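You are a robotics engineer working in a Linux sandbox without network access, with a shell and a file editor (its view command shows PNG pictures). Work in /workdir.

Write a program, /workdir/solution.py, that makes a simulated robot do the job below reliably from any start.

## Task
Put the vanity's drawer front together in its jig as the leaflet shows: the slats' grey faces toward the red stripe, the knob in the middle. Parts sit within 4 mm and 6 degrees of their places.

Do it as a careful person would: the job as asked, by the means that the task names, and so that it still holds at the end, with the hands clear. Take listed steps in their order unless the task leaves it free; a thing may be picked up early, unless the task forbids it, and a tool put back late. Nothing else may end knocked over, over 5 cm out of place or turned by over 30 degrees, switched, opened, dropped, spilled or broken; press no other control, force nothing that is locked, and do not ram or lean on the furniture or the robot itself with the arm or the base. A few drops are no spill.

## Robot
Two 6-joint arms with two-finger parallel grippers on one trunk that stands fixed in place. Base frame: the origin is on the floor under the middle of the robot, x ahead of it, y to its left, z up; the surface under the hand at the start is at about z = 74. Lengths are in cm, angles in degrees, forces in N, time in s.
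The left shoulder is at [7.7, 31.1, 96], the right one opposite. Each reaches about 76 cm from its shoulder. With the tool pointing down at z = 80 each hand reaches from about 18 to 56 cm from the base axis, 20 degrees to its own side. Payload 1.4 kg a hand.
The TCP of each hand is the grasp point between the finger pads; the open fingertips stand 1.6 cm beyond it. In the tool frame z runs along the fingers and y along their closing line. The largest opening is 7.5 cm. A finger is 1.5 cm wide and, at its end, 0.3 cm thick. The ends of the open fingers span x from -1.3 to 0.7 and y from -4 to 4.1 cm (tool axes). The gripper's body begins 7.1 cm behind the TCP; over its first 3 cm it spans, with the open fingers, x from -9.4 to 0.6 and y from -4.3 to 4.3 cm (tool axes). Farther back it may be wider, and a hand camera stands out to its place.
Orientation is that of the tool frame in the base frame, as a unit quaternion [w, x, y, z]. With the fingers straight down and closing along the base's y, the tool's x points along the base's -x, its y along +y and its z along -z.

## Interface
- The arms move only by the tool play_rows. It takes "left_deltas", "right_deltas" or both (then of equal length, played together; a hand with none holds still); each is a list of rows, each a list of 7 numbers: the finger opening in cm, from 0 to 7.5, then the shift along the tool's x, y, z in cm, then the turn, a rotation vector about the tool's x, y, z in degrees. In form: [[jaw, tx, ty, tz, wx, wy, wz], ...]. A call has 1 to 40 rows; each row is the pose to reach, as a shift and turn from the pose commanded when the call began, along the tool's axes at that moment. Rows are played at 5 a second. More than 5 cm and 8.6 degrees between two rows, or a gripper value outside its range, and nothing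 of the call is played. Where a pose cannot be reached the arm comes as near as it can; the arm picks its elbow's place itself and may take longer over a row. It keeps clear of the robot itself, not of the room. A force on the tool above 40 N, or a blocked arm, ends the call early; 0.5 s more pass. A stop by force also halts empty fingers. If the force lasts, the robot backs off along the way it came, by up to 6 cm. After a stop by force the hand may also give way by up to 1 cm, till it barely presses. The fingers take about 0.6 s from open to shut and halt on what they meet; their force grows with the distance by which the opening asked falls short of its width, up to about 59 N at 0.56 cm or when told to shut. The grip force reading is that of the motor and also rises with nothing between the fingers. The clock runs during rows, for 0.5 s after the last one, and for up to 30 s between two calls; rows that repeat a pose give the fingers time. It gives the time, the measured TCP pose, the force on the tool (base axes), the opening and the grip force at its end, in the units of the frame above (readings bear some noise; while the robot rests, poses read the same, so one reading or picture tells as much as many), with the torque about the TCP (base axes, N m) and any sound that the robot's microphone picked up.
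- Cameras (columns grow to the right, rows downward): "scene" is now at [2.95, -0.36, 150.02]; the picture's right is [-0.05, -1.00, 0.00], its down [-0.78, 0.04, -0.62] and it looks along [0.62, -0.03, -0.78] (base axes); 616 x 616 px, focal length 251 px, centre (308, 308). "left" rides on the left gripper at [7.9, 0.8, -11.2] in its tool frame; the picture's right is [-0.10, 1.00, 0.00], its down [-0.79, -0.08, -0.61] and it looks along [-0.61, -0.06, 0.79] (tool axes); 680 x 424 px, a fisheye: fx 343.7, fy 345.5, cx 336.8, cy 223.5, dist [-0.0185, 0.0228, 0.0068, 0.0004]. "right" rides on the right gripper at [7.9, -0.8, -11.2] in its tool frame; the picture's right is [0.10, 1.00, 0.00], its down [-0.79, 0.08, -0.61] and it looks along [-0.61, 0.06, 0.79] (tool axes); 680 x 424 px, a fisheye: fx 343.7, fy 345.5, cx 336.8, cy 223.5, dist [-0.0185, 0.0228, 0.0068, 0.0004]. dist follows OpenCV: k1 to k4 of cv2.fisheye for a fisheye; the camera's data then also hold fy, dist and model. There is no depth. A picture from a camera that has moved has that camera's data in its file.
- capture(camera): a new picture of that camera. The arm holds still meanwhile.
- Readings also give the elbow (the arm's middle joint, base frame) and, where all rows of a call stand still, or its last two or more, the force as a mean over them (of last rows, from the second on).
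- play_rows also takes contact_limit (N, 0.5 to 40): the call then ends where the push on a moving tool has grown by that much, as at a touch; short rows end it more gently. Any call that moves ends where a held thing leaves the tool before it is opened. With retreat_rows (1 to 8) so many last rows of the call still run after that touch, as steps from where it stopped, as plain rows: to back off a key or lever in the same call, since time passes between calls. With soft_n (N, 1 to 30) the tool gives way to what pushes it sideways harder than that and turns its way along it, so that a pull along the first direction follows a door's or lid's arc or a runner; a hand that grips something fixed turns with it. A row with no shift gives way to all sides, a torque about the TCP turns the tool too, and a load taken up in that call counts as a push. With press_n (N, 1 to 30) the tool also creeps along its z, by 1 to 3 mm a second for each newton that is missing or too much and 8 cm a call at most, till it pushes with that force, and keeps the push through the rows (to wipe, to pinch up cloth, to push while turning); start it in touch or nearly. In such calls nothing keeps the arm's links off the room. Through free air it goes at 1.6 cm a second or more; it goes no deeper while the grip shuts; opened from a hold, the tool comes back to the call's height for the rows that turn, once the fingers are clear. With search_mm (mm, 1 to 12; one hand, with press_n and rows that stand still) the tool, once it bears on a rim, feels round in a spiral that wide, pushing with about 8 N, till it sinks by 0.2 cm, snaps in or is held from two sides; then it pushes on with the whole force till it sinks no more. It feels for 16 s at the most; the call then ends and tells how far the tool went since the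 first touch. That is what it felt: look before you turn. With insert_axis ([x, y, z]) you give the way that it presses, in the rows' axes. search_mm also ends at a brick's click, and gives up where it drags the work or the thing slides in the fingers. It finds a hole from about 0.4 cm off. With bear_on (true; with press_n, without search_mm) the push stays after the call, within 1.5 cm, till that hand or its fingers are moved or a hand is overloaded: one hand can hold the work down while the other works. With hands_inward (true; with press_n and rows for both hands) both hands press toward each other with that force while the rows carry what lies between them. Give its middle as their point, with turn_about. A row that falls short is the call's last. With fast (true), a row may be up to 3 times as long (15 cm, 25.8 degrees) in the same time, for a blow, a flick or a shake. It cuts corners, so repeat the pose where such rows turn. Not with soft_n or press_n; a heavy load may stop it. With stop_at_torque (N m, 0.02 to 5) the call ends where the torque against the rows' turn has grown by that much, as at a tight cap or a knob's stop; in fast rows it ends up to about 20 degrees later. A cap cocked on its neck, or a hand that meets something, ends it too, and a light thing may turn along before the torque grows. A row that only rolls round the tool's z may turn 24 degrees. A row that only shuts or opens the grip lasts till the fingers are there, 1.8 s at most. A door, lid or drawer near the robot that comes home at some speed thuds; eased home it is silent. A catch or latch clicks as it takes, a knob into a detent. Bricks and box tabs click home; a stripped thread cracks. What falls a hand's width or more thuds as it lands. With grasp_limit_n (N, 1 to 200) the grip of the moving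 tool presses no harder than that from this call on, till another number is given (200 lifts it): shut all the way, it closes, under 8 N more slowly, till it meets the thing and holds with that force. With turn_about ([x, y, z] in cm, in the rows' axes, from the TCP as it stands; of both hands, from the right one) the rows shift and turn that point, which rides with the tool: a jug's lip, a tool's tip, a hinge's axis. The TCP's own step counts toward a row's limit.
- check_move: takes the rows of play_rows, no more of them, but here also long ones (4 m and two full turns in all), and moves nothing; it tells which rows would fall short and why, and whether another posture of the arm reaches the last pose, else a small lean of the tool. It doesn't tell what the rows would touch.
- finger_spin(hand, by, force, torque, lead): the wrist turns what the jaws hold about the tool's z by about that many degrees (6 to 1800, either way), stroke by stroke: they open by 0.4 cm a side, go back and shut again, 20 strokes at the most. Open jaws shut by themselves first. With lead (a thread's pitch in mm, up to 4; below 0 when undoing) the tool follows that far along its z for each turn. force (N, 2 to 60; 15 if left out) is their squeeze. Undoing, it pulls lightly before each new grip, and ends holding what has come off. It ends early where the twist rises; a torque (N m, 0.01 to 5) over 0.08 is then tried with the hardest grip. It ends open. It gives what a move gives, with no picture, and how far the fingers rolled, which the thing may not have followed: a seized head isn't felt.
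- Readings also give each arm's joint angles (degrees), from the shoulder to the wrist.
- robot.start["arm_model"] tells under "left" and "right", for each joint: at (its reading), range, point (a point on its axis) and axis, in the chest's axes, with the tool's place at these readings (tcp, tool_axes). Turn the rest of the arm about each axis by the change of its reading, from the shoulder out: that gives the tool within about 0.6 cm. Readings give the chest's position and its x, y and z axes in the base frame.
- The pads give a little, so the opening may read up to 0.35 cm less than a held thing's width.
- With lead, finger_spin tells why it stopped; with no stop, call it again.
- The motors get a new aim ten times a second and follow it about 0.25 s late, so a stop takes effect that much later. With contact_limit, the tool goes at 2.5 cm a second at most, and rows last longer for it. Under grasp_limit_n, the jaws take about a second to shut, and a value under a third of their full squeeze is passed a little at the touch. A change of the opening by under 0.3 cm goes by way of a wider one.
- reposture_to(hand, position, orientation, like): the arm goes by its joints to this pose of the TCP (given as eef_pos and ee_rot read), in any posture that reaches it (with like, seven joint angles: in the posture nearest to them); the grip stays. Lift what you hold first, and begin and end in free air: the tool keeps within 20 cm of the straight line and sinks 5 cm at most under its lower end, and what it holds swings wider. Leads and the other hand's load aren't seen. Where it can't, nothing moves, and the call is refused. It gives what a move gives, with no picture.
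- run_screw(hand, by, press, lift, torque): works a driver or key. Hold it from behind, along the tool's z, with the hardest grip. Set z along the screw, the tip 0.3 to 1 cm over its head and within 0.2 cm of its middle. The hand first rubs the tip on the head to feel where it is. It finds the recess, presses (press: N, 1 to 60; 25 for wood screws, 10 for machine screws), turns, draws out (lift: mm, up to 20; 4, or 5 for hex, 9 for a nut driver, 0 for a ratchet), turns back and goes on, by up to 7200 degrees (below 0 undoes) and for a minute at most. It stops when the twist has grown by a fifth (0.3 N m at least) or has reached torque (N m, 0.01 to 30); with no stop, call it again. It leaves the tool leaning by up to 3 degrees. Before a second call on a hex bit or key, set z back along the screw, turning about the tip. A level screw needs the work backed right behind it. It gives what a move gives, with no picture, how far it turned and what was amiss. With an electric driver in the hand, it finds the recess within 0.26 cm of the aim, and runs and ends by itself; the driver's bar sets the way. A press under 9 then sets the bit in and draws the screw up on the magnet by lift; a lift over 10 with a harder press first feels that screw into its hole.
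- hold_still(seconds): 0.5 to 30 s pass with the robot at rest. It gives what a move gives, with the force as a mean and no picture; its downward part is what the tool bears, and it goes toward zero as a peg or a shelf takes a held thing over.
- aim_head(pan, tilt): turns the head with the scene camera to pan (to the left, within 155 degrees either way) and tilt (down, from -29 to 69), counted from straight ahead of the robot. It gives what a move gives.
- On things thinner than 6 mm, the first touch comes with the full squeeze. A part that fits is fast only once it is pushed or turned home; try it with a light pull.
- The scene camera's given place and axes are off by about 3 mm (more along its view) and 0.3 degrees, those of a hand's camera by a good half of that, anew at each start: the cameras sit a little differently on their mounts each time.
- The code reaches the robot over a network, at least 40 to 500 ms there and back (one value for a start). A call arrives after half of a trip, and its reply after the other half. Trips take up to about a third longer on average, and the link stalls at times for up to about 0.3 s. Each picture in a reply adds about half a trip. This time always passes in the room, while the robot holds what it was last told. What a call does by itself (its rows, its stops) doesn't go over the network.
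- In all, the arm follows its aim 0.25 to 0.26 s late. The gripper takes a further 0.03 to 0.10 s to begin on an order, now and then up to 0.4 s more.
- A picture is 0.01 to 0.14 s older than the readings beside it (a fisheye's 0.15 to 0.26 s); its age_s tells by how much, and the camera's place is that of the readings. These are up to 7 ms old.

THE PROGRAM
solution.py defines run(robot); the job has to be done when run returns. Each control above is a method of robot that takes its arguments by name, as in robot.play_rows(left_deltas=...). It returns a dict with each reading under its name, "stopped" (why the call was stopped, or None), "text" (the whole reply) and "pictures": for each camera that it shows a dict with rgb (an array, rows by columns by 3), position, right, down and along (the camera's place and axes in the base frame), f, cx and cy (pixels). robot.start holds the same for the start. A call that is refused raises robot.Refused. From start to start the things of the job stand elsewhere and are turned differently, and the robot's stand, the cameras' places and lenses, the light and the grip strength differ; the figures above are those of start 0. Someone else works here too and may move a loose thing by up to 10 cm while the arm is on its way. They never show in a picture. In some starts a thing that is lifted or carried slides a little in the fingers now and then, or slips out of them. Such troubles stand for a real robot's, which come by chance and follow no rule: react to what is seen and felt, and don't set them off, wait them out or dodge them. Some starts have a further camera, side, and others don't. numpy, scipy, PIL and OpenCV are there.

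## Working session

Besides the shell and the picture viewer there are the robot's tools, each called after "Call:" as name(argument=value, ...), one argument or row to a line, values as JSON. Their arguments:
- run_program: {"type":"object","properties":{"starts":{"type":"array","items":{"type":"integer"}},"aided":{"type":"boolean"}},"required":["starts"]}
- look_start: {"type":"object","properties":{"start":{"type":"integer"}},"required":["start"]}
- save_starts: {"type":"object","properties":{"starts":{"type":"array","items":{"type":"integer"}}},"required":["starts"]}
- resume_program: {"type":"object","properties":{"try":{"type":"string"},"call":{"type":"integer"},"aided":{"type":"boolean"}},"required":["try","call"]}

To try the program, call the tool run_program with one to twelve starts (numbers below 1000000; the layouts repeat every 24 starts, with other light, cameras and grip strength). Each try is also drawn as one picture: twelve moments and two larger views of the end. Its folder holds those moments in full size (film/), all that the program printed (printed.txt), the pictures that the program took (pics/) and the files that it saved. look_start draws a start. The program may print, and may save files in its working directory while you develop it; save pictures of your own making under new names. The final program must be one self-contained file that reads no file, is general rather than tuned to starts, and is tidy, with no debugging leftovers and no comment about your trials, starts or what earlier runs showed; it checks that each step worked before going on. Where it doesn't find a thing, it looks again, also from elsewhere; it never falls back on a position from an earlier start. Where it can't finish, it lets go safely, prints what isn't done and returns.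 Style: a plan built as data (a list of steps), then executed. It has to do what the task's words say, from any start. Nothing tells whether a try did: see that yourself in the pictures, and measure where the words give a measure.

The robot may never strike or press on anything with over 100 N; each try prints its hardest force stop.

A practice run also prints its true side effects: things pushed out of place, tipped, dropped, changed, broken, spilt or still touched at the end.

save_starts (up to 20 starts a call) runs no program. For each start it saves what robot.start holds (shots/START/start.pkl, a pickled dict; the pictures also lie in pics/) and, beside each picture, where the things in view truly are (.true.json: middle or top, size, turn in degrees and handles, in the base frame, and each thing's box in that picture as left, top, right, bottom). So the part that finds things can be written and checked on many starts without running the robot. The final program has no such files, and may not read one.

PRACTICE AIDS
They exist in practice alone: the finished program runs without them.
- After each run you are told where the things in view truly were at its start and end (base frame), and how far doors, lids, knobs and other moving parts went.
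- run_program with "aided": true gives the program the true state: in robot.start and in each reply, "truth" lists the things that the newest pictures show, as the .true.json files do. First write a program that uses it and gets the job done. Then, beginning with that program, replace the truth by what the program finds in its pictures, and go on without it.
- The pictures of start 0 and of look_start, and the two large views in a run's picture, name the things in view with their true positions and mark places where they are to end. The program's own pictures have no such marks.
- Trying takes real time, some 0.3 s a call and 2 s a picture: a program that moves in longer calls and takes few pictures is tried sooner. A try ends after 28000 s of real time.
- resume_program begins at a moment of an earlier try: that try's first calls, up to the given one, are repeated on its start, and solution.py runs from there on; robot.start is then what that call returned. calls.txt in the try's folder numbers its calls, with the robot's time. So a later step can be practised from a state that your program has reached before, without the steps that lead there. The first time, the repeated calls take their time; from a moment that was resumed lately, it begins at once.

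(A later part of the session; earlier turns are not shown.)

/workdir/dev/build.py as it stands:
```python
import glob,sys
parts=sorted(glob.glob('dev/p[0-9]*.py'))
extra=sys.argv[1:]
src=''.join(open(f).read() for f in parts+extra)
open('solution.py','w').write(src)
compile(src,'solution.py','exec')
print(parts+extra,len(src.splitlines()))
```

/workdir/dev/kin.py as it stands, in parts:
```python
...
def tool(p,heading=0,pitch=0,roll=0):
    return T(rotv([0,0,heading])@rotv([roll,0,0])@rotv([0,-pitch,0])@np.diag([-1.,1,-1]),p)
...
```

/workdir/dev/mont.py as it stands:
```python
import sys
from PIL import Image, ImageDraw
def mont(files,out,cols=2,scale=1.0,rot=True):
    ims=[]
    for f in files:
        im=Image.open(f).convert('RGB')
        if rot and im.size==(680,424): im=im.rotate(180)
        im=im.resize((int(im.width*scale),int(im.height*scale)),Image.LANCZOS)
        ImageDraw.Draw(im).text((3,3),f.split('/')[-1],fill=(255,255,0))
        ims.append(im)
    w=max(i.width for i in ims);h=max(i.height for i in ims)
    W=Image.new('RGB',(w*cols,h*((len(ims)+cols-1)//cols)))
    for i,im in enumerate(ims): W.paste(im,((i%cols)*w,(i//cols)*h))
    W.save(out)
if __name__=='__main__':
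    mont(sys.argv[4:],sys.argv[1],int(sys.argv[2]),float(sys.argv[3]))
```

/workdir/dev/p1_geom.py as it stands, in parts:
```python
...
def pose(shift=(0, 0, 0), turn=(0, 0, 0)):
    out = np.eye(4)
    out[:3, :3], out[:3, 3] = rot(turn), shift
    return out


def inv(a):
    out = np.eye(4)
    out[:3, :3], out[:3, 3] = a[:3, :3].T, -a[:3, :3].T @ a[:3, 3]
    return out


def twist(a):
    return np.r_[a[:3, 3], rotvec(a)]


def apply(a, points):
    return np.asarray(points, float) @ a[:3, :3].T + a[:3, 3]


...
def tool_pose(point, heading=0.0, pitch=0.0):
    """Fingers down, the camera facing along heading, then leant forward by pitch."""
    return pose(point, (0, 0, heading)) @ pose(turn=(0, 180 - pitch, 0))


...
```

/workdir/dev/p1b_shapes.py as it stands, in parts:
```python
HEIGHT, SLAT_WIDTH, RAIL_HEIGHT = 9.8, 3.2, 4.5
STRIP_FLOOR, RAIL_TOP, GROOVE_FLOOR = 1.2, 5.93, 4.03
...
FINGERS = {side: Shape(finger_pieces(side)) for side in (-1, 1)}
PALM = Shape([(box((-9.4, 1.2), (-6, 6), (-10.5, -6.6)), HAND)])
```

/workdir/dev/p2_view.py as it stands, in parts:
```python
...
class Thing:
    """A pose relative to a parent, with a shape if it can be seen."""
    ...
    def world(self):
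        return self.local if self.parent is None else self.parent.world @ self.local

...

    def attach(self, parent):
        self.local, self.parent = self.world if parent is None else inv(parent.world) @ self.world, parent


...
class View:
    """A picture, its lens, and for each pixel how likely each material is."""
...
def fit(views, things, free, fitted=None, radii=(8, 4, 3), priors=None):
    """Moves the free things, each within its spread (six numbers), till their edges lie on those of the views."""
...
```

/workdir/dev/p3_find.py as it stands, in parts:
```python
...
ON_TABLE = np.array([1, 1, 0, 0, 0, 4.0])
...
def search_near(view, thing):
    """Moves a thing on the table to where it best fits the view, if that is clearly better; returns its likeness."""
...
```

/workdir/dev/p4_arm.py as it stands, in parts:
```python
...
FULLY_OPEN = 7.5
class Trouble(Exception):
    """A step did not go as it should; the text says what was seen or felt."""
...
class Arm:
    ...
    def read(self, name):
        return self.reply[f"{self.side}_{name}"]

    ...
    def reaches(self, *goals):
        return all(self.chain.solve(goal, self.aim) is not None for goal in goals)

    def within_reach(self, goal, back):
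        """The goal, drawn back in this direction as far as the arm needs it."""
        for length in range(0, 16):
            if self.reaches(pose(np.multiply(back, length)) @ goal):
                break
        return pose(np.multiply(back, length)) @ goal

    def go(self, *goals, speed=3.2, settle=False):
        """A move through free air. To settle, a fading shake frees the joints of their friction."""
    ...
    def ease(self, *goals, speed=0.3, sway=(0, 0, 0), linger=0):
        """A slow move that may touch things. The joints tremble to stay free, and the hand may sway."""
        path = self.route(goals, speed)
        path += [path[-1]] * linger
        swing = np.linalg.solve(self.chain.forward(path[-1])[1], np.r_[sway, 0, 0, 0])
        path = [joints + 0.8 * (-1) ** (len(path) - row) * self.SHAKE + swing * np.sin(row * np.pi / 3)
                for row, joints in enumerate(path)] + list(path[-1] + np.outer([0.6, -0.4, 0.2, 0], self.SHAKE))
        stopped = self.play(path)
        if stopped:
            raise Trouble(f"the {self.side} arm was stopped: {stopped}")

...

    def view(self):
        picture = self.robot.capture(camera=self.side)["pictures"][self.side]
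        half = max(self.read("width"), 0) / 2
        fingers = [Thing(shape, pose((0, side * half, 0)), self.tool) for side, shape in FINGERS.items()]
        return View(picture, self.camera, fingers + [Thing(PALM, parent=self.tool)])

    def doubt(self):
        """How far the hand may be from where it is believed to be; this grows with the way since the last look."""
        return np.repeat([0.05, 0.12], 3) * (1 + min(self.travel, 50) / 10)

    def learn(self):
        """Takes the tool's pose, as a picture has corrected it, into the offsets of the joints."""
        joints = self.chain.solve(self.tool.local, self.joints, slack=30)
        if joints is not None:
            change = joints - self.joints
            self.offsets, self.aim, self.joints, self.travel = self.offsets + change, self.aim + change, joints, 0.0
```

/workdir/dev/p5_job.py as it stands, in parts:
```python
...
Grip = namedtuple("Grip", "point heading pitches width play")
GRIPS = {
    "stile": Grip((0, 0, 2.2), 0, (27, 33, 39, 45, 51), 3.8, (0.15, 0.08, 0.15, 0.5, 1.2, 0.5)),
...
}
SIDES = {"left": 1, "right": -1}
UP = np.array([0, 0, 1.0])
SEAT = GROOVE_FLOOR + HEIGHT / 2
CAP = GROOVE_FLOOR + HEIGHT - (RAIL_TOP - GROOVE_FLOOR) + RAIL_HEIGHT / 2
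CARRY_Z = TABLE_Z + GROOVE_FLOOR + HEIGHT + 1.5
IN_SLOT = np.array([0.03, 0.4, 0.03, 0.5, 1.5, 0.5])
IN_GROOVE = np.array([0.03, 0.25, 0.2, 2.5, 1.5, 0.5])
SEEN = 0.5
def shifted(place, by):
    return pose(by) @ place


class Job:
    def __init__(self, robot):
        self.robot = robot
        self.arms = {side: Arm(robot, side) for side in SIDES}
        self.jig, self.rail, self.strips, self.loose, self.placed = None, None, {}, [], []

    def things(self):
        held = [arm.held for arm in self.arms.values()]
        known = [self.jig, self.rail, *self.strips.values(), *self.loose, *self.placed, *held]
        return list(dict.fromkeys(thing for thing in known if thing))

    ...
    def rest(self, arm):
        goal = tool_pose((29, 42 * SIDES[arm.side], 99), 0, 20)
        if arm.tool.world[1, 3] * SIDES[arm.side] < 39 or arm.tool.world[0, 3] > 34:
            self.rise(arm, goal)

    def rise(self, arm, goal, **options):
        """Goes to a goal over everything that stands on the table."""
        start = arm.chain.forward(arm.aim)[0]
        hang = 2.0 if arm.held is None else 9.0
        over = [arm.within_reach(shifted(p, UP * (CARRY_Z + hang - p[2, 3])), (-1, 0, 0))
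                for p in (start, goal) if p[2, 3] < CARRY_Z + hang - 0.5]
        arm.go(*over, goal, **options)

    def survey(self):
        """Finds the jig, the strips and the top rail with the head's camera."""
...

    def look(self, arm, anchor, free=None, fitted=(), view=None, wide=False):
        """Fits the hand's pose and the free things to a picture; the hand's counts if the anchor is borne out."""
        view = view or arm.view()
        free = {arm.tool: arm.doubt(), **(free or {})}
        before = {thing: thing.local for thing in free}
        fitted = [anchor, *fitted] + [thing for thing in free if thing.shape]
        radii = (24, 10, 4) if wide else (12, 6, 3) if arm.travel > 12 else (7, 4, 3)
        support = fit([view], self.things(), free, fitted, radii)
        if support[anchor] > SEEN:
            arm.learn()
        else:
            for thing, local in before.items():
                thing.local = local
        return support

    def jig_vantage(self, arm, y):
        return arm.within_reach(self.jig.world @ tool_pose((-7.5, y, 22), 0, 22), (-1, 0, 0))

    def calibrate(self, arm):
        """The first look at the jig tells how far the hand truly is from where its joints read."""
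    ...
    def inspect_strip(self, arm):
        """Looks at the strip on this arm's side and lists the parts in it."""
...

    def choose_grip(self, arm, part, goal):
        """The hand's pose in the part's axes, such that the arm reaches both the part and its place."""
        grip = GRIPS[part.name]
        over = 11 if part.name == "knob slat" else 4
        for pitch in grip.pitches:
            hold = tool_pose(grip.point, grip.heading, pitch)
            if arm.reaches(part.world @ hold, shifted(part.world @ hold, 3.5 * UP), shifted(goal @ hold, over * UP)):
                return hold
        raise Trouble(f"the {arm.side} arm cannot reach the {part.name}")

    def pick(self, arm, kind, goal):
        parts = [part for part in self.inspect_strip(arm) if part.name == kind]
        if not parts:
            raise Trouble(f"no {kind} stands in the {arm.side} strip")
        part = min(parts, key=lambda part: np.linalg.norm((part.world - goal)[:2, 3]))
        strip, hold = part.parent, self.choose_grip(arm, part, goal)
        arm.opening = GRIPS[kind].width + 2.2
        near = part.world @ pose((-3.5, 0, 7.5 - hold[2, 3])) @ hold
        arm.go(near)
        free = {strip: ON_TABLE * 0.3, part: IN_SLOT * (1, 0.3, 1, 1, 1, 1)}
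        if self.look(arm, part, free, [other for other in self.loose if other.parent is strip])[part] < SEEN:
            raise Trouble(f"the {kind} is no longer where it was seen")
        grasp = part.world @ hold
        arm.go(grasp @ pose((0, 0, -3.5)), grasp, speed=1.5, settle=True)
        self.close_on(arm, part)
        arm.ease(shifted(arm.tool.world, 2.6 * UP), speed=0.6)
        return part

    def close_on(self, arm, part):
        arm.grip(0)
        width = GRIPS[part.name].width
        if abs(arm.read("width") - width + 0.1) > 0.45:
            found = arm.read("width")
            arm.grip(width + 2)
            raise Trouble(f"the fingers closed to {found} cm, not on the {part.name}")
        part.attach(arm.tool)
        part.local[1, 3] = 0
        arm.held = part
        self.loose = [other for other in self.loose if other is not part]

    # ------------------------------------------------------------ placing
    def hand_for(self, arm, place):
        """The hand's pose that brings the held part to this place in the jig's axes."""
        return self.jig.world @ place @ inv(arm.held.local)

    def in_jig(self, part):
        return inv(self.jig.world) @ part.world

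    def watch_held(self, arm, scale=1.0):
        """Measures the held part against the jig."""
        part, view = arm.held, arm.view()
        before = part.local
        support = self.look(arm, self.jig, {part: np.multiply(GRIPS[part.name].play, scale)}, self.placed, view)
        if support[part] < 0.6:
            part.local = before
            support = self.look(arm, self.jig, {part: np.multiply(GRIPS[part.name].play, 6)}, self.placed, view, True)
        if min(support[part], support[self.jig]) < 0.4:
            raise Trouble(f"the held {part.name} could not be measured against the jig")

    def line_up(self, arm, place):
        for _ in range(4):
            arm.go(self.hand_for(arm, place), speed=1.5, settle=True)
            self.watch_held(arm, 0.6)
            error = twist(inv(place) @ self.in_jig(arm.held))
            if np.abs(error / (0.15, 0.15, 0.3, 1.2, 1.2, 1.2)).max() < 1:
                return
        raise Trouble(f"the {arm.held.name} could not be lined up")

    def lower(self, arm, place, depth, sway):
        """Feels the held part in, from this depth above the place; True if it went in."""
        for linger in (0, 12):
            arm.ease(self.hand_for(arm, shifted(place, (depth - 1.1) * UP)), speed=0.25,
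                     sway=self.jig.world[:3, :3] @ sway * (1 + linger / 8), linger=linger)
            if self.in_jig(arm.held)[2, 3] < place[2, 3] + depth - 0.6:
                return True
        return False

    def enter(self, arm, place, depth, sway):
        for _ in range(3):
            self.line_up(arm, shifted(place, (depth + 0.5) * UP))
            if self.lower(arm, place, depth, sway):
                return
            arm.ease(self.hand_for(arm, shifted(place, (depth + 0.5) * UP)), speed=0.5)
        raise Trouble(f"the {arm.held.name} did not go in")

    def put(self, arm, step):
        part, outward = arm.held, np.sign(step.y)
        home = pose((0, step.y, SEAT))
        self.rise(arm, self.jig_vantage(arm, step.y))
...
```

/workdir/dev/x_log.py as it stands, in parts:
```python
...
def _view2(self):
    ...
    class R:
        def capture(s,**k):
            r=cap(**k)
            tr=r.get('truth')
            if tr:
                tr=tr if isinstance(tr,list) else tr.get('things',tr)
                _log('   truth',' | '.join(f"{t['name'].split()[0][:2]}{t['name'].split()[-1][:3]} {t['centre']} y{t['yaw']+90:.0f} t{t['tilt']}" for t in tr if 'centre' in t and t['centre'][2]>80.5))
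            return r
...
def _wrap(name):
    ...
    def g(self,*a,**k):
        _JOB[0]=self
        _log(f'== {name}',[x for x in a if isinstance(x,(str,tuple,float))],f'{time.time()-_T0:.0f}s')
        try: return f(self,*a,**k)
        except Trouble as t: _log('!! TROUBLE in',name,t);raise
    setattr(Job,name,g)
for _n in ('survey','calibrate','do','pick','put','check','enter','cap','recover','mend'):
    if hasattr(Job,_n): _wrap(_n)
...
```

```bash
cd /workdir; python3 - <<'EOF'
s=open('dev/p4_arm.py').read()
s=s.replace("path = [joints + 0.8 * (-1) ** (len(path) - row) * self.SHAKE + swing * np.sin(row * np.pi / 3)",
"path = [joints + 1.1 * (-1) ** (len(path) - row) * self.SHAKE + swing * np.sin(row * np.pi / 3)")
s=s.replace("np.outer([0.6, -0.4, 0.2, 0], self.SHAKE)","np.outer([0.85, -0.6, 0.4, -0.2, 0], self.SHAKE)")
s=s.replace('''    def view(self):
        picture = self.robot.capture(camera=self.side)["pictures"][self.side]
        half = max(self.read("width"), 0) / 2
        fingers = [Thing(shape, pose((0, side * half, 0)), self.tool) for side, shape in FINGERS.items()]
        return View(picture, self.camera, fingers + [Thing(PALM, parent=self.tool)])
''','''    def blinds(self):
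        half = max(self.read("width"), 0) / 2
        fingers = [Thing(shape, pose((0, side * half, 0)), self.tool) for side, shape in FINGERS.items()]
        return fingers + [Thing(PALM, parent=self.tool)]

    def view(self):
        return View(self.robot.capture(camera=self.side)["pictures"][self.side], self.camera, self.blinds())
''')
s+='''
    def centre_camera(self, point):
        """This point of the held part lies midway between the fingers, which tells how the camera sits on the hand."""
        shift = pose((0, 0.7 * np.clip(apply(self.held.local, point)[1], -0.4, 0.4), 0))
        self.camera.local, self.held.local = inv(shift) @ self.camera.local, inv(shift) @ self.held.local
        self.tool.local = self.tool.local @ shift
        self.learn()
'''
open('dev/p4_arm.py','w').write(s)

s=open('dev/p5_job.py').read()
a=s.index('GRIPS = {');b=s.index('SIDES = {')
s=s[:a]+'''EDGE_PITCHES = (27, 30, 24, 33, 21, 36, 39, 42, 45, 48, 52)
GRIPS = {
    "stile": Grip((0, 0, 2.2), 0, EDGE_PITCHES, 3.8, (0.15, 0.15, 0.15, 0.5, 1.2, 0.5)),
    "slat": Grip((0, 0, 4.1), 0, EDGE_PITCHES, 3.2, (0.15, 0.15, 0.15, 0.5, 1.5, 0.8)),
    "knob slat": Grip((-2.55, 0, 0.1), 0, (45, 48, 52, 42), 3.0, (0.15, 0.15, 0.15, 2.0, 2.0, 2.0)),
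    "top rail": Grip((0, 0, 1.0), 90, (24, 18, 30), 2.0, (0.1, 0.3, 0.15, 1.0, 0.5, 0.4)),
}
CAMERA_BODY = (8.6, 0, -12.1)
'''+s[b:]
s=s.replace('''        hang = 2.0 if arm.held is None else 9.0
''','''        hang = 2.0
        if arm.held:
            hang = arm.tool.world[2, 3] - apply(arm.held.world, arm.held.shape.points)[:, 2].min()
''')
a=s.index('    def choose_grip(');b=s.index('    def close_on(')
s=s[:a]+'''    def choose_grip(self, arm, part, goal):
        """The hand's pose in the part's axes that reaches both the part and the goal, with the camera in the clear."""
        grip, options = GRIPS[part.name], []
        for pitch in grip.pitches:
            hold = tool_pose(grip.point, grip.heading, pitch)
            if arm.reaches(part.world @ hold, shifted(part.world @ hold, 4 * UP), goal @ hold):
                camera = apply(part.world @ hold, CAMERA_BODY)
                room = min(thing.distance(camera) for thing in self.things() if thing is not part)
                options.append((min(room, 3.8), hold))
        return max(options, key=lambda option: option[0])[1] if options else None

    def pick(self, arm, kind, goal):
        parts = [part for part in self.inspect_strip(arm) if part.name == kind]
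        if not parts:
            raise Trouble(f"no {kind} stands in the {arm.side} strip")
        part = min(parts, key=lambda part: np.linalg.norm((part.world - goal)[:2, 3]))
        strip, hold = part.parent, self.choose_grip(arm, part, goal)
        if hold is None:
            raise Trouble(f"the {arm.side} arm cannot reach the {kind}")
        arm.opening = GRIPS[kind].width + 2.2
        arm.go(part.world @ pose((-3.5, 0, 8.5 - hold[2, 3])) @ hold, settle=True)
        free = {strip: ON_TABLE * 0.3, part: IN_SLOT * (1, 0.3, 1, 1, 1, 1)}
        if self.look(arm, part, free, [other for other in self.loose if other.parent is strip])[part] < SEEN:
            raise Trouble(f"the {kind} is no longer where it was seen")
        grasp = part.world @ hold
        arm.go(shifted(grasp, 3.8 * UP), grasp, speed=1.5, settle=True)
        self.close_on(arm, part)
        arm.ease(shifted(arm.tool.world, 3 * UP), speed=0.6)

    def pick_rail(self, arm, goal):
        rail = self.rail
        for _ in range(3):
            if self.choose_grip(arm, rail, goal) is None:
                rail.local = rail.local @ pose(turn=(0, 0, 180))
            start, hold = rail.world, self.choose_grip(arm, rail, goal)
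            if hold is None:
                raise Trouble("the arm cannot reach the top rail")
            arm.opening = 5.0
            self.rise(arm, arm.within_reach(start @ pose((0, -3, 12)) @ hold, -UP), settle=True)
            view = arm.view()
            if search_near(view, rail) < 0.55 or self.look(arm, rail, {rail: ON_TABLE}, view=view)[rail] < SEEN:
                break
            if np.linalg.norm((rail.world - start)[:2, 3]) < 2.5 and arm.reaches(rail.world @ hold):
                arm.go(shifted(rail.world @ hold, 4 * UP), rail.world @ hold, speed=1.8, settle=True)
                self.close_on(arm, rail)
                arm.ease(shifted(arm.tool.world, 2 * UP), speed=0.6)
                return
        raise Trouble("the top rail was not found where it had been")

'''+s[b:]
s=s.replace('''        part.attach(arm.tool)
        part.local[1, 3] = 0
''','''        part.attach(arm.tool)
        part.local[1, 3] -= apply(part.local, GRIPS[part.name].point)[1]
''')
a=s.index('    def watch_held(');
s=s[:a]+'''    def watch_held(self, arm, scale=1.0):
        """Measures the held part against the jig, with the other hand's camera too if that is watching."""
        part, arms = arm.held, [arm] + [self.watcher] * (self.watcher is not None)
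        views = [each.view() for each in arms]
        for view in views:
            view.blinds = [blind for each in arms for blind in each.blinds()]
        before, play = part.local, np.array(GRIPS[part.name].play)
        support = self.look(arms, self.jig, {part: play * scale}, self.placed, views)
        if support[part] < 0.65:
            part.local = before
            support = self.look(arms, self.jig, {part: play * 6}, self.placed, views, wide=True)
        if min(support[part], support[self.jig]) < 0.4:
            raise Trouble(f"the held {part.name} could not be measured against the jig")

    def line_up(self, arm, place):
        for _ in range(4):
            arm.go(self.hand_for(arm, place), speed=1.5, settle=True)
            self.watch_held(arm, 0.6)
            error = twist(inv(place) @ self.in_jig(arm.held))
            if np.abs(error / (0.25, 0.2, 0.4, 1.2, 1.2, 1.2)).max() < 1:
                return
        raise Trouble(f"the {arm.held.name} could not be lined up")

    def enter(self, arm, place, depth, sway):
        """Brings the held part over its place and feels it in past the rim, which it meets this far above the place."""
        def at(height):
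            return self.hand_for(arm, shifted(place, (depth + height) * UP))

        for _ in range(3):
            self.line_up(arm, shifted(place, (depth + 0.7) * UP))
            arm.ease(at(0.4), at(-1.0), speed=0.2, sway=self.jig.world[:3, :3] @ sway)
            for wider in (1.5, 2.5, None):
                if self.in_jig(arm.held)[2, 3] < place[2, 3] + depth - 0.55:
                    return
                if wider:
                    arm.ease(at(-0.9), sway=self.jig.world[:3, :3] @ sway * wider, linger=11)
            arm.ease(at(0.7), speed=0.5)
        raise Trouble(f"the {arm.held.name} did not go in")

    def seat(self, arm, home, push=0.5):
        arm.ease(self.hand_for(arm, shifted(home, -push * UP)), linger=2)

    def approach(self, arm, step, place):
        self.rise(arm, self.jig_vantage(arm, step.y))
        self.watch_held(arm)
        arm.centre_camera(GRIPS[step.part].point)
        arm.go(self.hand_for(arm, shifted(place, (-2.5, 0, 2))))

    def put_stile(self, arm, step):
        self.approach(arm, step, above(step))
        self.enter(arm, home_of(step), DEPTH, (0.12, 0.06, 0))
        self.seat(arm, home_of(step))
        self.release(arm, step, 1.5)
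        arm.ease(arm.tool.world @ pose((0, 0, -3.5)), speed=0.8)

    def put_slat(self, arm, step):
        """The slat leans, so that a finger has room while its foot is slid up to its neighbour; let go, it stands up."""
        home, outward = home_of(step), np.sign(step.y)
        beside = shifted(home, (0, -0.5 * outward, 0))
        self.approach(arm, step, shifted(above(step), (0, -0.5 * outward, 0)))
        self.enter(arm, beside, DEPTH, (0.12, 0, 0))
        arm.ease(self.hand_for(arm, shifted(beside, 0.2 * UP)), self.hand_for(arm, shifted(home, (0, 0.3 * outward, 0.15))))
        self.seat(arm, home, 0.3)
        self.release(arm, step, 0.5)
        arm.ease(shifted(arm.tool.world, 3.2 * (self.jig.world @ home)[:3, 2]), speed=0.6)

    def put_knob_slat(self, arm, step):
        home = home_of(step)
        self.approach(arm, step, above(step))
        self.enter(arm, home, HEIGHT, (0, 0.12, 0))
        arm.ease(self.hand_for(arm, shifted(home, (DEPTH + 0.7) * UP)), speed=0.5)
        self.enter(arm, home, DEPTH, (0.12, 0, 0))
        self.seat(arm, home)
        self.release(arm, step, 1.5)
        arm.ease(arm.tool.world @ pose((0, 0, -3.5)), speed=0.8)

    def put_rail(self, arm, step):
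        home, here = home_of(step), arm.tool.world
        goal = self.hand_for(arm, shifted(above(step), (-1, -2, 1.5)))
        if abs(twist(inv(arm.held.world) @ self.jig.world)[5]) > 90:
            lifted = shifted(here, (goal[2, 3] - here[2, 3]) * UP)
            arm.go(lifted, tool_pose(lifted[:3, 3], 0, 20))
        self.rise(arm, goal)
        self.watcher = next(other for other in self.arms.values() if other is not arm)
        self.rise(self.watcher, self.jig.world @ tool_pose((-12, 6, 20), -10, 36), settle=True)
        self.watch_held(arm)
        self.enter(arm, home, DEPTH, (0.2, 0.05, 0))
        self.seat(arm, home, 0.8)
        self.release(arm, step, 2.0)
        arm.ease(shifted(arm.tool.world, 4 * UP), speed=0.8)
        self.watcher = None
        self.rest(arm)

    def release(self, arm, step, gap):
        part, arm.held = arm.held, None
        part.parent, part.local = self.jig, place_of(step)
        self.placed.append(part)
        arm.grip(GRIPS[part.name].width + gap)

    def check(self, arm, y):
        arm.opening = FULLY_OPEN
        self.rise(arm, arm.within_reach(self.jig.world @ tool_pose((-9, y / 2, 20), 0, 32), (-1, 0, 0)))
        return self.look(arm, self.jig, dict.fromkeys(self.placed, IN_GROOVE))

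    def do(self, step):
        arm = self.arms[step.hand]
        for other in self.arms.values():
            if other is not arm:
                self.rest(other)
        if arm.travel == np.inf:
            self.calibrate(arm)
        goal = self.jig.world @ above(step)
        if step.part == "top rail":
            self.pick_rail(arm, goal)
        else:
            self.pick(arm, step.part, goal)
        step.put(self, arm, step)
        self.check(self.arms["left"] if step.part == "top rail" else arm, step.y)


def place_of(step):
    return pose((0, step.y, CAP if step.part == "top rail" else SEAT))


def home_of(step):
    """Where the part is let go: at its place, a plain slat leaning on its inner foot toward the middle."""
    if step.part != "slat":
        return place_of(step)
    foot = pose((0, -np.sign(step.y) * SLAT_WIDTH / 2, -HEIGHT / 2))
    return place_of(step) @ foot @ pose(turn=(7 * np.sign(step.y), 0, 0)) @ inv(foot)


def above(step):
    return shifted(home_of(step), (1.2 + (HEIGHT if step.part == "knob slat" else DEPTH)) * UP)


Step = namedtuple("Step", "part hand y put")
PLAN = [
    Step("stile", "left", 10.01, Job.put_stile),
    Step("stile", "right", -10.01, Job.put_stile),
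    Step("slat", "right", -6.5, Job.put_slat),
    Step("slat", "left", 6.5, Job.put_slat),
    Step("slat", "left", 3.27, Job.put_slat),
    Step("slat", "right", -3.27, Job.put_slat),
    Step("knob slat", "left", 0.0, Job.put_knob_slat),
    Step("top rail", "right", 0.0, Job.put_rail),
]


def run(robot):
    job = Job(robot)
    try:
        job.survey()
        for step in PLAN:
            job.do(step)
        for arm in job.arms.values():
            job.rest(arm)
    except Trouble as trouble:
        print("Not done:", trouble)
'''
a=s.index('    def look(');b=s.index('    def jig_vantage(')
s=s[:a]+'''    def look(self, arms, anchor, free=None, fitted=(), view=None, wide=False):
        """Fits the hands' poses and the free things to their pictures; the fit counts if the anchor is borne out."""
        if isinstance(arms, Arm):
            arms, view = [arms], [view or arms.view()]
        free = {**{arm.tool: arm.doubt() for arm in arms}, **(free or {})}
        before = {thing: thing.local for thing in free}
        fitted = [anchor, *fitted] + [thing for thing in free if thing.shape]
        radii = (24, 10, 4) if wide else (12, 6, 3) if max(arm.travel for arm in arms) > 12 else (7, 4, 3)
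        support = fit(view, self.things(), free, fitted, radii)
        if support[anchor] > SEEN:
            for arm in arms:
                arm.learn()
        else:
            for thing, local in before.items():
                thing.local = local
        return support

'''+s[b:]
s=s.replace("self.jig, self.rail, self.strips, self.loose, self.placed = None, None, {}, [], []","self.jig, self.rail, self.watcher = None, None, None\n        self.strips, self.loose, self.placed = {}, [], []")
s=s.replace("CAP = GROOVE_FLOOR + HEIGHT - (RAIL_TOP - GROOVE_FLOOR) + RAIL_HEIGHT / 2","DEPTH = RAIL_TOP - GROOVE_FLOOR\nCAP = GROOVE_FLOOR + HEIGHT - DEPTH + RAIL_HEIGHT / 2")
open('dev/p5_job.py','w').write(s)

s=open('dev/p2_view.py').read()
s=s.replace('''    def attach(self, parent):''','''    def distance(self, point):
        """From a point of the base frame to the box round this thing."""
        local = apply(inv(self.world), point)
        return np.linalg.norm(local - np.clip(local, self.shape.low, self.shape.high))

    def attach(self, parent):''')
open('dev/p2_view.py','w').write(s)
s=open('dev/x_log.py').read()
s=s.replace("'pick','put',","'pick','pick_rail','release',").replace("[x for x in a if isinstance(x,(str,tuple,float))]","[x[:3] if isinstance(x,tuple) else x for x in a if isinstance(x,(str,tuple,float))]")
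s=s.replace("if 'centre' in t and t['centre'][2]>80.5","if 'centre' in t and t['name']!='leaflet' and (t['centre'][2]>80.5 or t['tilt']>4)")
open('dev/x_log.py','w').write(s)
EOF
python3 dev/build.py dev/x_log.py
```

```text
['dev/p1_geom.py', 'dev/p1b_shapes.py', 'dev/p2_view.py', 'dev/p3_find.py', 'dev/p4_arm.py', 'dev/p5_job.py', 'dev/x_log.py'] 1105
```

Call:
run_program(
  starts=[0,4,10,13],
  aided=true,
)

```text
start 0: the program ran to its end; ended at 197 s after 93 calls; force stops 0; side effects: df slat1 is still touched; picture: runs/009_start0/film.png
truly, at the start (base frame, cm): drawer stile middle [44.3, 17.0, 80.1], turned -107.0 degrees; plain slat middle [46.2, 23.2, 80.1], turned -107.0 degrees; plain slat middle [49.9, 35.3, 80.1], turned -107.0 degrees; knob slat middle [46.6, 29.9, 80.0], turned -107.0 degrees; plain slat middle [56.4, -17.4, 80.1], turned -103.0 degrees; plain slat middle [53.3, -31.1, 80.1], turned -103.0 degrees; drawer stile middle [54.9, -24.2, 80.1], turned -103.0 degrees; grooved rail middle [34.4, -25.2, 76.2], turned -91.0 degrees; slotted strip middle [47.1, 26.0, 75.3], turned -107.0 degrees; slotted strip middle [54.4, -26.2, 75.3], turned -103.0 degrees
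truly, at the end (base frame, cm): drawer stile middle [48.0, 5.0, 83.0], turned -90.0 degrees; plain slat middle [48.0, 1.5, 82.9], turned -90.0 degrees; plain slat middle [45.8, -3.5, 88.8], turned -91.0 degrees; knob slat middle [46.5, 29.9, 80.0], turned -107.0 degrees; plain slat middle [48.0, -11.5, 82.9], turned -90.0 degrees; plain slat middle [53.3, -31.1, 80.1], turned -103.0 degrees; drawer stile middle [48.0, -15.0, 83.0], turned -90.0 degrees; grooved rail middle [34.4, -25.2, 76.2], turned -91.0 degrees; slotted strip middle [54.4, -26.2, 75.3], turned -103.0 degrees; leaflet middle [73.5, -14.2, 87.3], turned -91.0 degrees; slotted strip middle [47.0, 26.1, 75.3], turned -107.0 degrees
Not done: the left arm does not reach [48. -4. 90.]

start 4: the program ran to its end; ended at 230 s after 98 calls; force stops 0; side effects: df slat1 is still touched; picture: runs/009_start4/film.png
truly, at the start (base frame, cm): drawer stile middle [41.9, 18.9, 80.1], turned -102.0 degrees; plain slat middle [43.2, 25.2, 80.1], turned -102.0 degrees; plain slat middle [45.8, 37.7, 80.1], turned -102.0 degrees; knob slat middle [43.0, 31.9, 80.0], turned -102.0 degrees; plain slat middle [52.9, -31.6, 80.1], turned -63.0 degrees; plain slat middle [59.3, -44.0, 80.1], turned -63.0 degrees; drawer stile middle [56.1, -37.8, 80.1], turned -63.0 degrees; grooved rail middle [37.1, -31.0, 76.2], turned -66.0 degrees; slotted strip middle [43.8, 28.2, 75.3], turned -102.0 degrees; slotted strip middle [57.0, -39.5, 75.3], turned -63.0 degrees
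truly, at the end (base frame, cm): drawer stile middle [48.0, 5.0, 83.0], turned -90.0 degrees; plain slat middle [48.0, 1.5, 82.9], turned -90.0 degrees; plain slat middle [45.4, -3.2, 88.5], turned -90.0 degrees; knob slat middle [42.9, 31.9, 80.0], turned -102.0 degrees; plain slat middle [48.0, -11.3, 82.9], turned -90.0 degrees; plain slat middle [59.3, -44.0, 80.1], turned -62.0 degrees; drawer stile middle [48.0, -15.0, 83.0], turned -90.0 degrees; grooved rail middle [37.1, -31.0, 76.2], turned -66.0 degrees; leaflet middle [74.2, 0.6, 87.3], turned -75.0 degrees; slotted strip middle [57.0, -39.5, 75.3], turned -62.0 degrees; slotted strip middle [43.8, 28.2, 75.3], turned -102.0 degrees
Not done: the left arm does not reach [48. -3. 90.]

start 10: the program ran to its end; ended at 205 s after 93 calls; force stops 0; side effects: df slat1 is still touched; picture: runs/009_start10/film.png
truly, at the start (base frame, cm): drawer stile middle [51.5, 14.9, 80.1], turned -97.0 degrees; plain slat middle [52.4, 21.4, 80.1], turned -97.0 degrees; plain slat middle [54.0, 34.0, 80.1], turned -97.0 degrees; knob slat middle [51.6, 28.0, 80.0], turned -97.0 degrees; plain slat middle [62.2, -15.8, 80.1], turned -114.0 degrees; plain slat middle [56.5, -28.6, 80.1], turned -114.0 degrees; drawer stile middle [59.4, -22.2, 80.1], turned -114.0 degrees; grooved rail middle [44.1, -28.4, 76.2], turned -79.0 degrees; slotted strip middle [52.8, 24.4, 75.3], turned -97.0 degrees; slotted strip middle [58.6, -24.0, 75.3], turned -114.0 degrees
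truly, at the end (base frame, cm): drawer stile middle [48.0, 5.0, 83.0], turned -90.0 degrees; plain slat middle [48.0, 1.2, 82.9], turned -90.0 degrees; plain slat middle [45.7, -3.2, 88.0], turned -90.0 degrees; knob slat middle [51.5, 28.0, 80.0], turned -97.0 degrees; plain slat middle [48.0, -11.5, 82.9], turned -90.0 degrees; plain slat middle [56.5, -28.6, 80.1], turned -114.0 degrees; drawer stile middle [48.0, -15.0, 83.0], turned -90.0 degrees; grooved rail middle [44.1, -28.4, 76.2], turned -79.0 degrees; slotted strip middle [58.5, -24.0, 75.3], turned -114.0 degrees; slotted strip middle [52.7, 24.4, 75.3], turned -97.0 degrees; leaflet middle [81.7, -1.7, 87.3], turned -95.0 degrees
Not done: the left arm does not reach [49. -3. 90.]

start 13: the program ran to its end; ended at 294 s after 130 calls; force stops 0; side effects: df knob is still touched; picture: runs/009_start13/film.png
truly, at the start (base frame, cm): drawer stile middle [49.9, 21.0, 80.1], turned -109.0 degrees; plain slat middle [52.0, 27.1, 80.1], turned -109.0 degrees; plain slat middle [56.2, 39.1, 80.1], turned -109.0 degrees; knob slat middle [52.7, 33.8, 80.0], turned -109.0 degrees; plain slat middle [63.0, -21.2, 80.1], turned -109.0 degrees; plain slat middle [58.3, -34.4, 80.1], turned -109.0 degrees; drawer stile middle [60.6, -27.8, 80.1], turned -109.0 degrees; grooved rail middle [40.8, -39.3, 76.2], turned -123.0 degrees; slotted strip middle [53.0, 29.9, 75.3], turned -109.0 degrees; slotted strip middle [60.0, -29.7, 75.3], turned -109.0 degrees
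truly, at the end (base frame, cm): drawer stile middle [48.0, 5.1, 83.0], turned -90.0 degrees; plain slat middle [48.0, 1.5, 82.9], turned -90.0 degrees; plain slat middle [48.0, -1.7, 82.9], turned -90.0 degrees; knob slat middle [41.5, -4.9, 94.0], turned -91.0 degrees; plain slat middle [48.0, -11.5, 82.9], turned -90.0 degrees; plain slat middle [48.0, -8.3, 82.9], turned -90.0 degrees; drawer stile middle [48.0, -15.0, 83.0], turned -90.0 degrees; grooved rail middle [40.8, -39.3, 76.2], turned -123.0 degrees; slotted strip middle [59.9, -29.7, 75.3], turned -109.0 degrees; leaflet middle [79.7, 4.7, 87.3], turned -88.0 degrees; slotted strip middle [53.0, 29.9, 75.3], turned -109.0 degrees
Not done: the held knob slat could not be measured against the jig
```

```bash
cd /workdir; grep -v truth runs/009_start13/log.txt | tail -42 | cut -c1-190; cd runs/009_start13; python3 ../../dev/mont.py ../../v/a.png 2 0.8 $(ls fit_*.jpg | tail -4)
```

```text
 right ease<seat n9 t264.2 at [48.05 -6.94 87.26] err [ 0.13 -0.02  0.2 ] F[0.3, 1.2, 1.7] w3.08 held [ 0.15 -2.67  8.99 -6.8  -0.26  0.03] 
== release [('slat', 'right', -3.27), 0.5] 274s
 right grip<release n3 t265.5 at [47.99 -6.89 87.05] err [ 0.06  0.03 -0.01] F[0.0, 0.6, 0.5] w3.68 
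 right ease<put_slat n11 t268.4 at [47.99 -6.45 90.11] err [ 0.    0.05 -0.11] F[-2.0, -2.0, -0.9] w3.68 
== check [-3.27] 277s
 right go<rise n6 t270.3 at [38.73 -6.41 93.66] err [ 0.04 -0.05 -0.34] F[0.9, 0.4, -0.3] w7.49 
  fit#42 r12 jig:0.97 stile:0.92 stile:0.83 slat:0.57 slat:0.85 slat:0.83 slat:0.82
      tool [ 0.22 -0.25  0.24  0.25  0.39  0.02] 
      stile [-0.    0.04 -0.05 -0.15 -0.19  0.04]  in jig [ 0.01 10.08  8.94 -0.36  0.24  0.05]
      stile [ 0.    0.04  0.05 -0.85  0.01 -0.08]  in jig [ -0.   -10.02   9.     0.07   0.48  -0.23]
      slat [-0.   -0.04 -0.08  0.18 -0.17 -0.  ]  in jig [-0.   -6.5   8.84 -0.04  0.18  0.06]
      slat [-0.    0.56 -0.06 -0.85 -0.18 -0.01]  in jig [-0.    7.08  8.83  0.06 -0.04 -0.02]
      slat [-0.    0.03 -0.02 -0.59 -0.08  0.02]  in jig [-0.    3.29  8.86 -0.41 -0.16  0.01]
      slat [-0.    0.04 -0.07 -0.01 -0.09 -0.01]  in jig [-0.   -3.23  8.86 -0.01 -0.09 -0.01]
== do [('knob slat', 'left', 0.0)] 280s
 right go<rise n13 t274.1 at [ 29.06 -42.12  99.  ] err [ 0.06 -0.12  0.  ] F[0.0, 0.4, 0.8] w7.49 
== pick ['knob slat'] 282s
 left go<rise n8 t276.4 at [45.57 33.41 90.99] err [-0.07  0.19 -0.01] F[-1.5, -0.5, -0.8] w7.5 
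  fit#43 r12 strip:0.93
      tool [-0.25  0.01 -0.3   0.36 -0.27 -0.2 ] 
      strip [-0.5  -0.13 -0.    0.   -0.    1.02]  at [ 52.44  30.73  74.     0.    -0.   -19.75]
   rough 0.3 3.3
  fit#44 r7 strip:0.98 knob slat:0.85
      tool [-0.01 -0.   -0.01  0.01  0.04 -0.01] 
      strip [-0.01 -0.01 -0.    0.   -0.    0.02]  at [ 52.42  30.72  74.     0.    -0.   -19.73]
      knob slat [-0.02  0.12 -0.02  0.1  -3.23 -0.01]  at [ 53.56  33.95  80.08  -0.45  -3.22 -19.74]
 left go<pick n15 t280.7 at [47.46 36.11 88.22] err [ 0.04 -0.03 -0.01] F[-0.9, -0.5, 0.1] w5.2 
  fit#45 r12 strip:0.97 knob slat:0.92
      tool [-0.09 -0.03 -0.05  0.19 -0.07 -0.16] 
      strip [-0.13  0.25 -0.    0.   -0.    0.48]  at [ 52.38  31.    74.     0.    -0.   -19.25]
      knob slat [-0.    0.01 -0.01  0.1  -0.45 -0.  ]  at [ 53.49  34.25  80.07  -0.42  -3.68 -19.25]
 left go<pick n19 t285.5 at [51.12 35.1  79.99] err [ 0.03  0.01 -0.01] F[-0.7, -0.3, 0.0] w5.2 
 left grip<close_on n3 t286.8 at [51.12 35.05 79.99] err [ 0.03 -0.04 -0.01] F[-1.2, -0.5, 0.4] w2.8 
 left ease<pick n10 t289.5 at [50.93 35.04 82.72] err [-0.18 -0.01 -0.27] F[-0.4, -0.2, -0.2] w2.81 held [  5.49  38.99   8.77  -0.63  -3.07 -18.91] 
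 left go<rise n18 t293.9 at [40.17 -4.62 95.96] err [-0.02  0.11 -0.04] F[-0.6, 1.6, -1.1] w2.81 held [-5.24  0.11 20.91  0.   22.94 -0.05] 
  fit#46 r12 jig:0.96 stile:0.92 stile:0.79 slat:0.57 slat:0.74 slat:0.78 slat:0.39 knob slat:0.29
      tool [ 0.15  0.04  0.48 -0.03 -0.7   0.3 ] 
      knob slat [-0.02  0.03  0.09 -0.33 -0.12 -0.12]  in jig [-5.17  0.16 20.52 -0.16 22.12 -0.34]
  fit#47 r24 jig:0.96 stile:0.92 stile:0.79 slat:0.57 slat:0.74 slat:0.70 slat:0.39 knob slat:0.17
      tool [ 0.    0.    0.    0.   -0.01  0.  ] 
      knob slat [ 0.08 -0.04  0.42  0.61 -1.08  0.15]  in jig [-4.96  0.1  20.79  0.82 21.14 -0.26]
!! TROUBLE in do the held knob slat could not be measured against the jig
```

View /workdir/v/a.png

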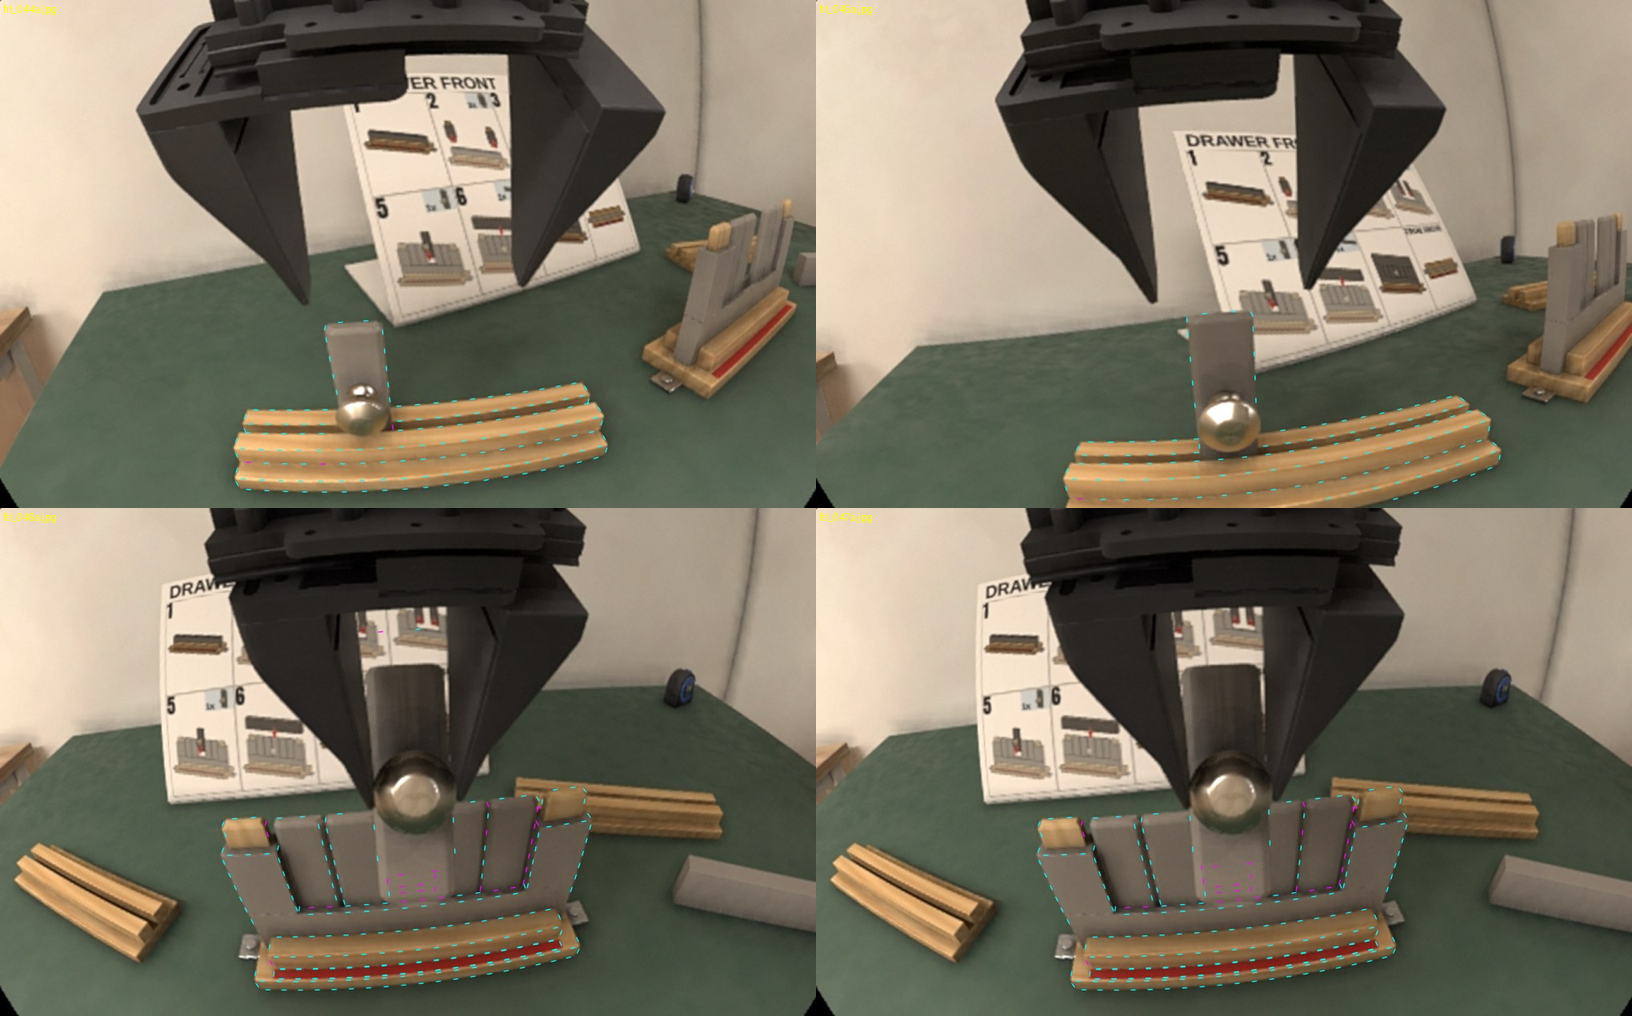

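```bash
cd /workdir; ls; ls dev runs; wc -l dev/*.py
```

```text
dev
pics
runs
shots
solution.py
start0
v
dev:
G.json
build.py
calib.py
cams.pkl
dbg.py
ex_base.py
kin.py
layouts.pkl
load.py
mont.py
p1_geom.py
p1b_shapes.py
p2_view.py
p3_find.py
p4_arm.py
p5_job.py
shapes_par.py
t_find.py
t_knob.py
t_reach.py
t_reach2.py
x_fric.py
x_log.py

runs:
004_start0
005_start0
006_start0
007_start10
007_start11
007_start3
007_start5
007_start8
007_start9
008_start0
009_start0
009_start10
009_start13
009_start4
    7 dev/build.py
   78 dev/calib.py
   25 dev/dbg.py
   44 dev/ex_base.py
   32 dev/kin.py
    3 dev/load.py
   16 dev/mont.py
  115 dev/p1_geom.py
   41 dev/p1b_shapes.py
  238 dev/p2_view.py
  104 dev/p3_find.py
  173 dev/p4_arm.py
  365 dev/p5_job.py
   20 dev/shapes_par.py
   19 dev/t_find.py
   21 dev/t_knob.py
   32 dev/t_reach.py
   32 dev/t_reach2.py
   26 dev/x_fric.py
   69 dev/x_log.py
 1460 total
```

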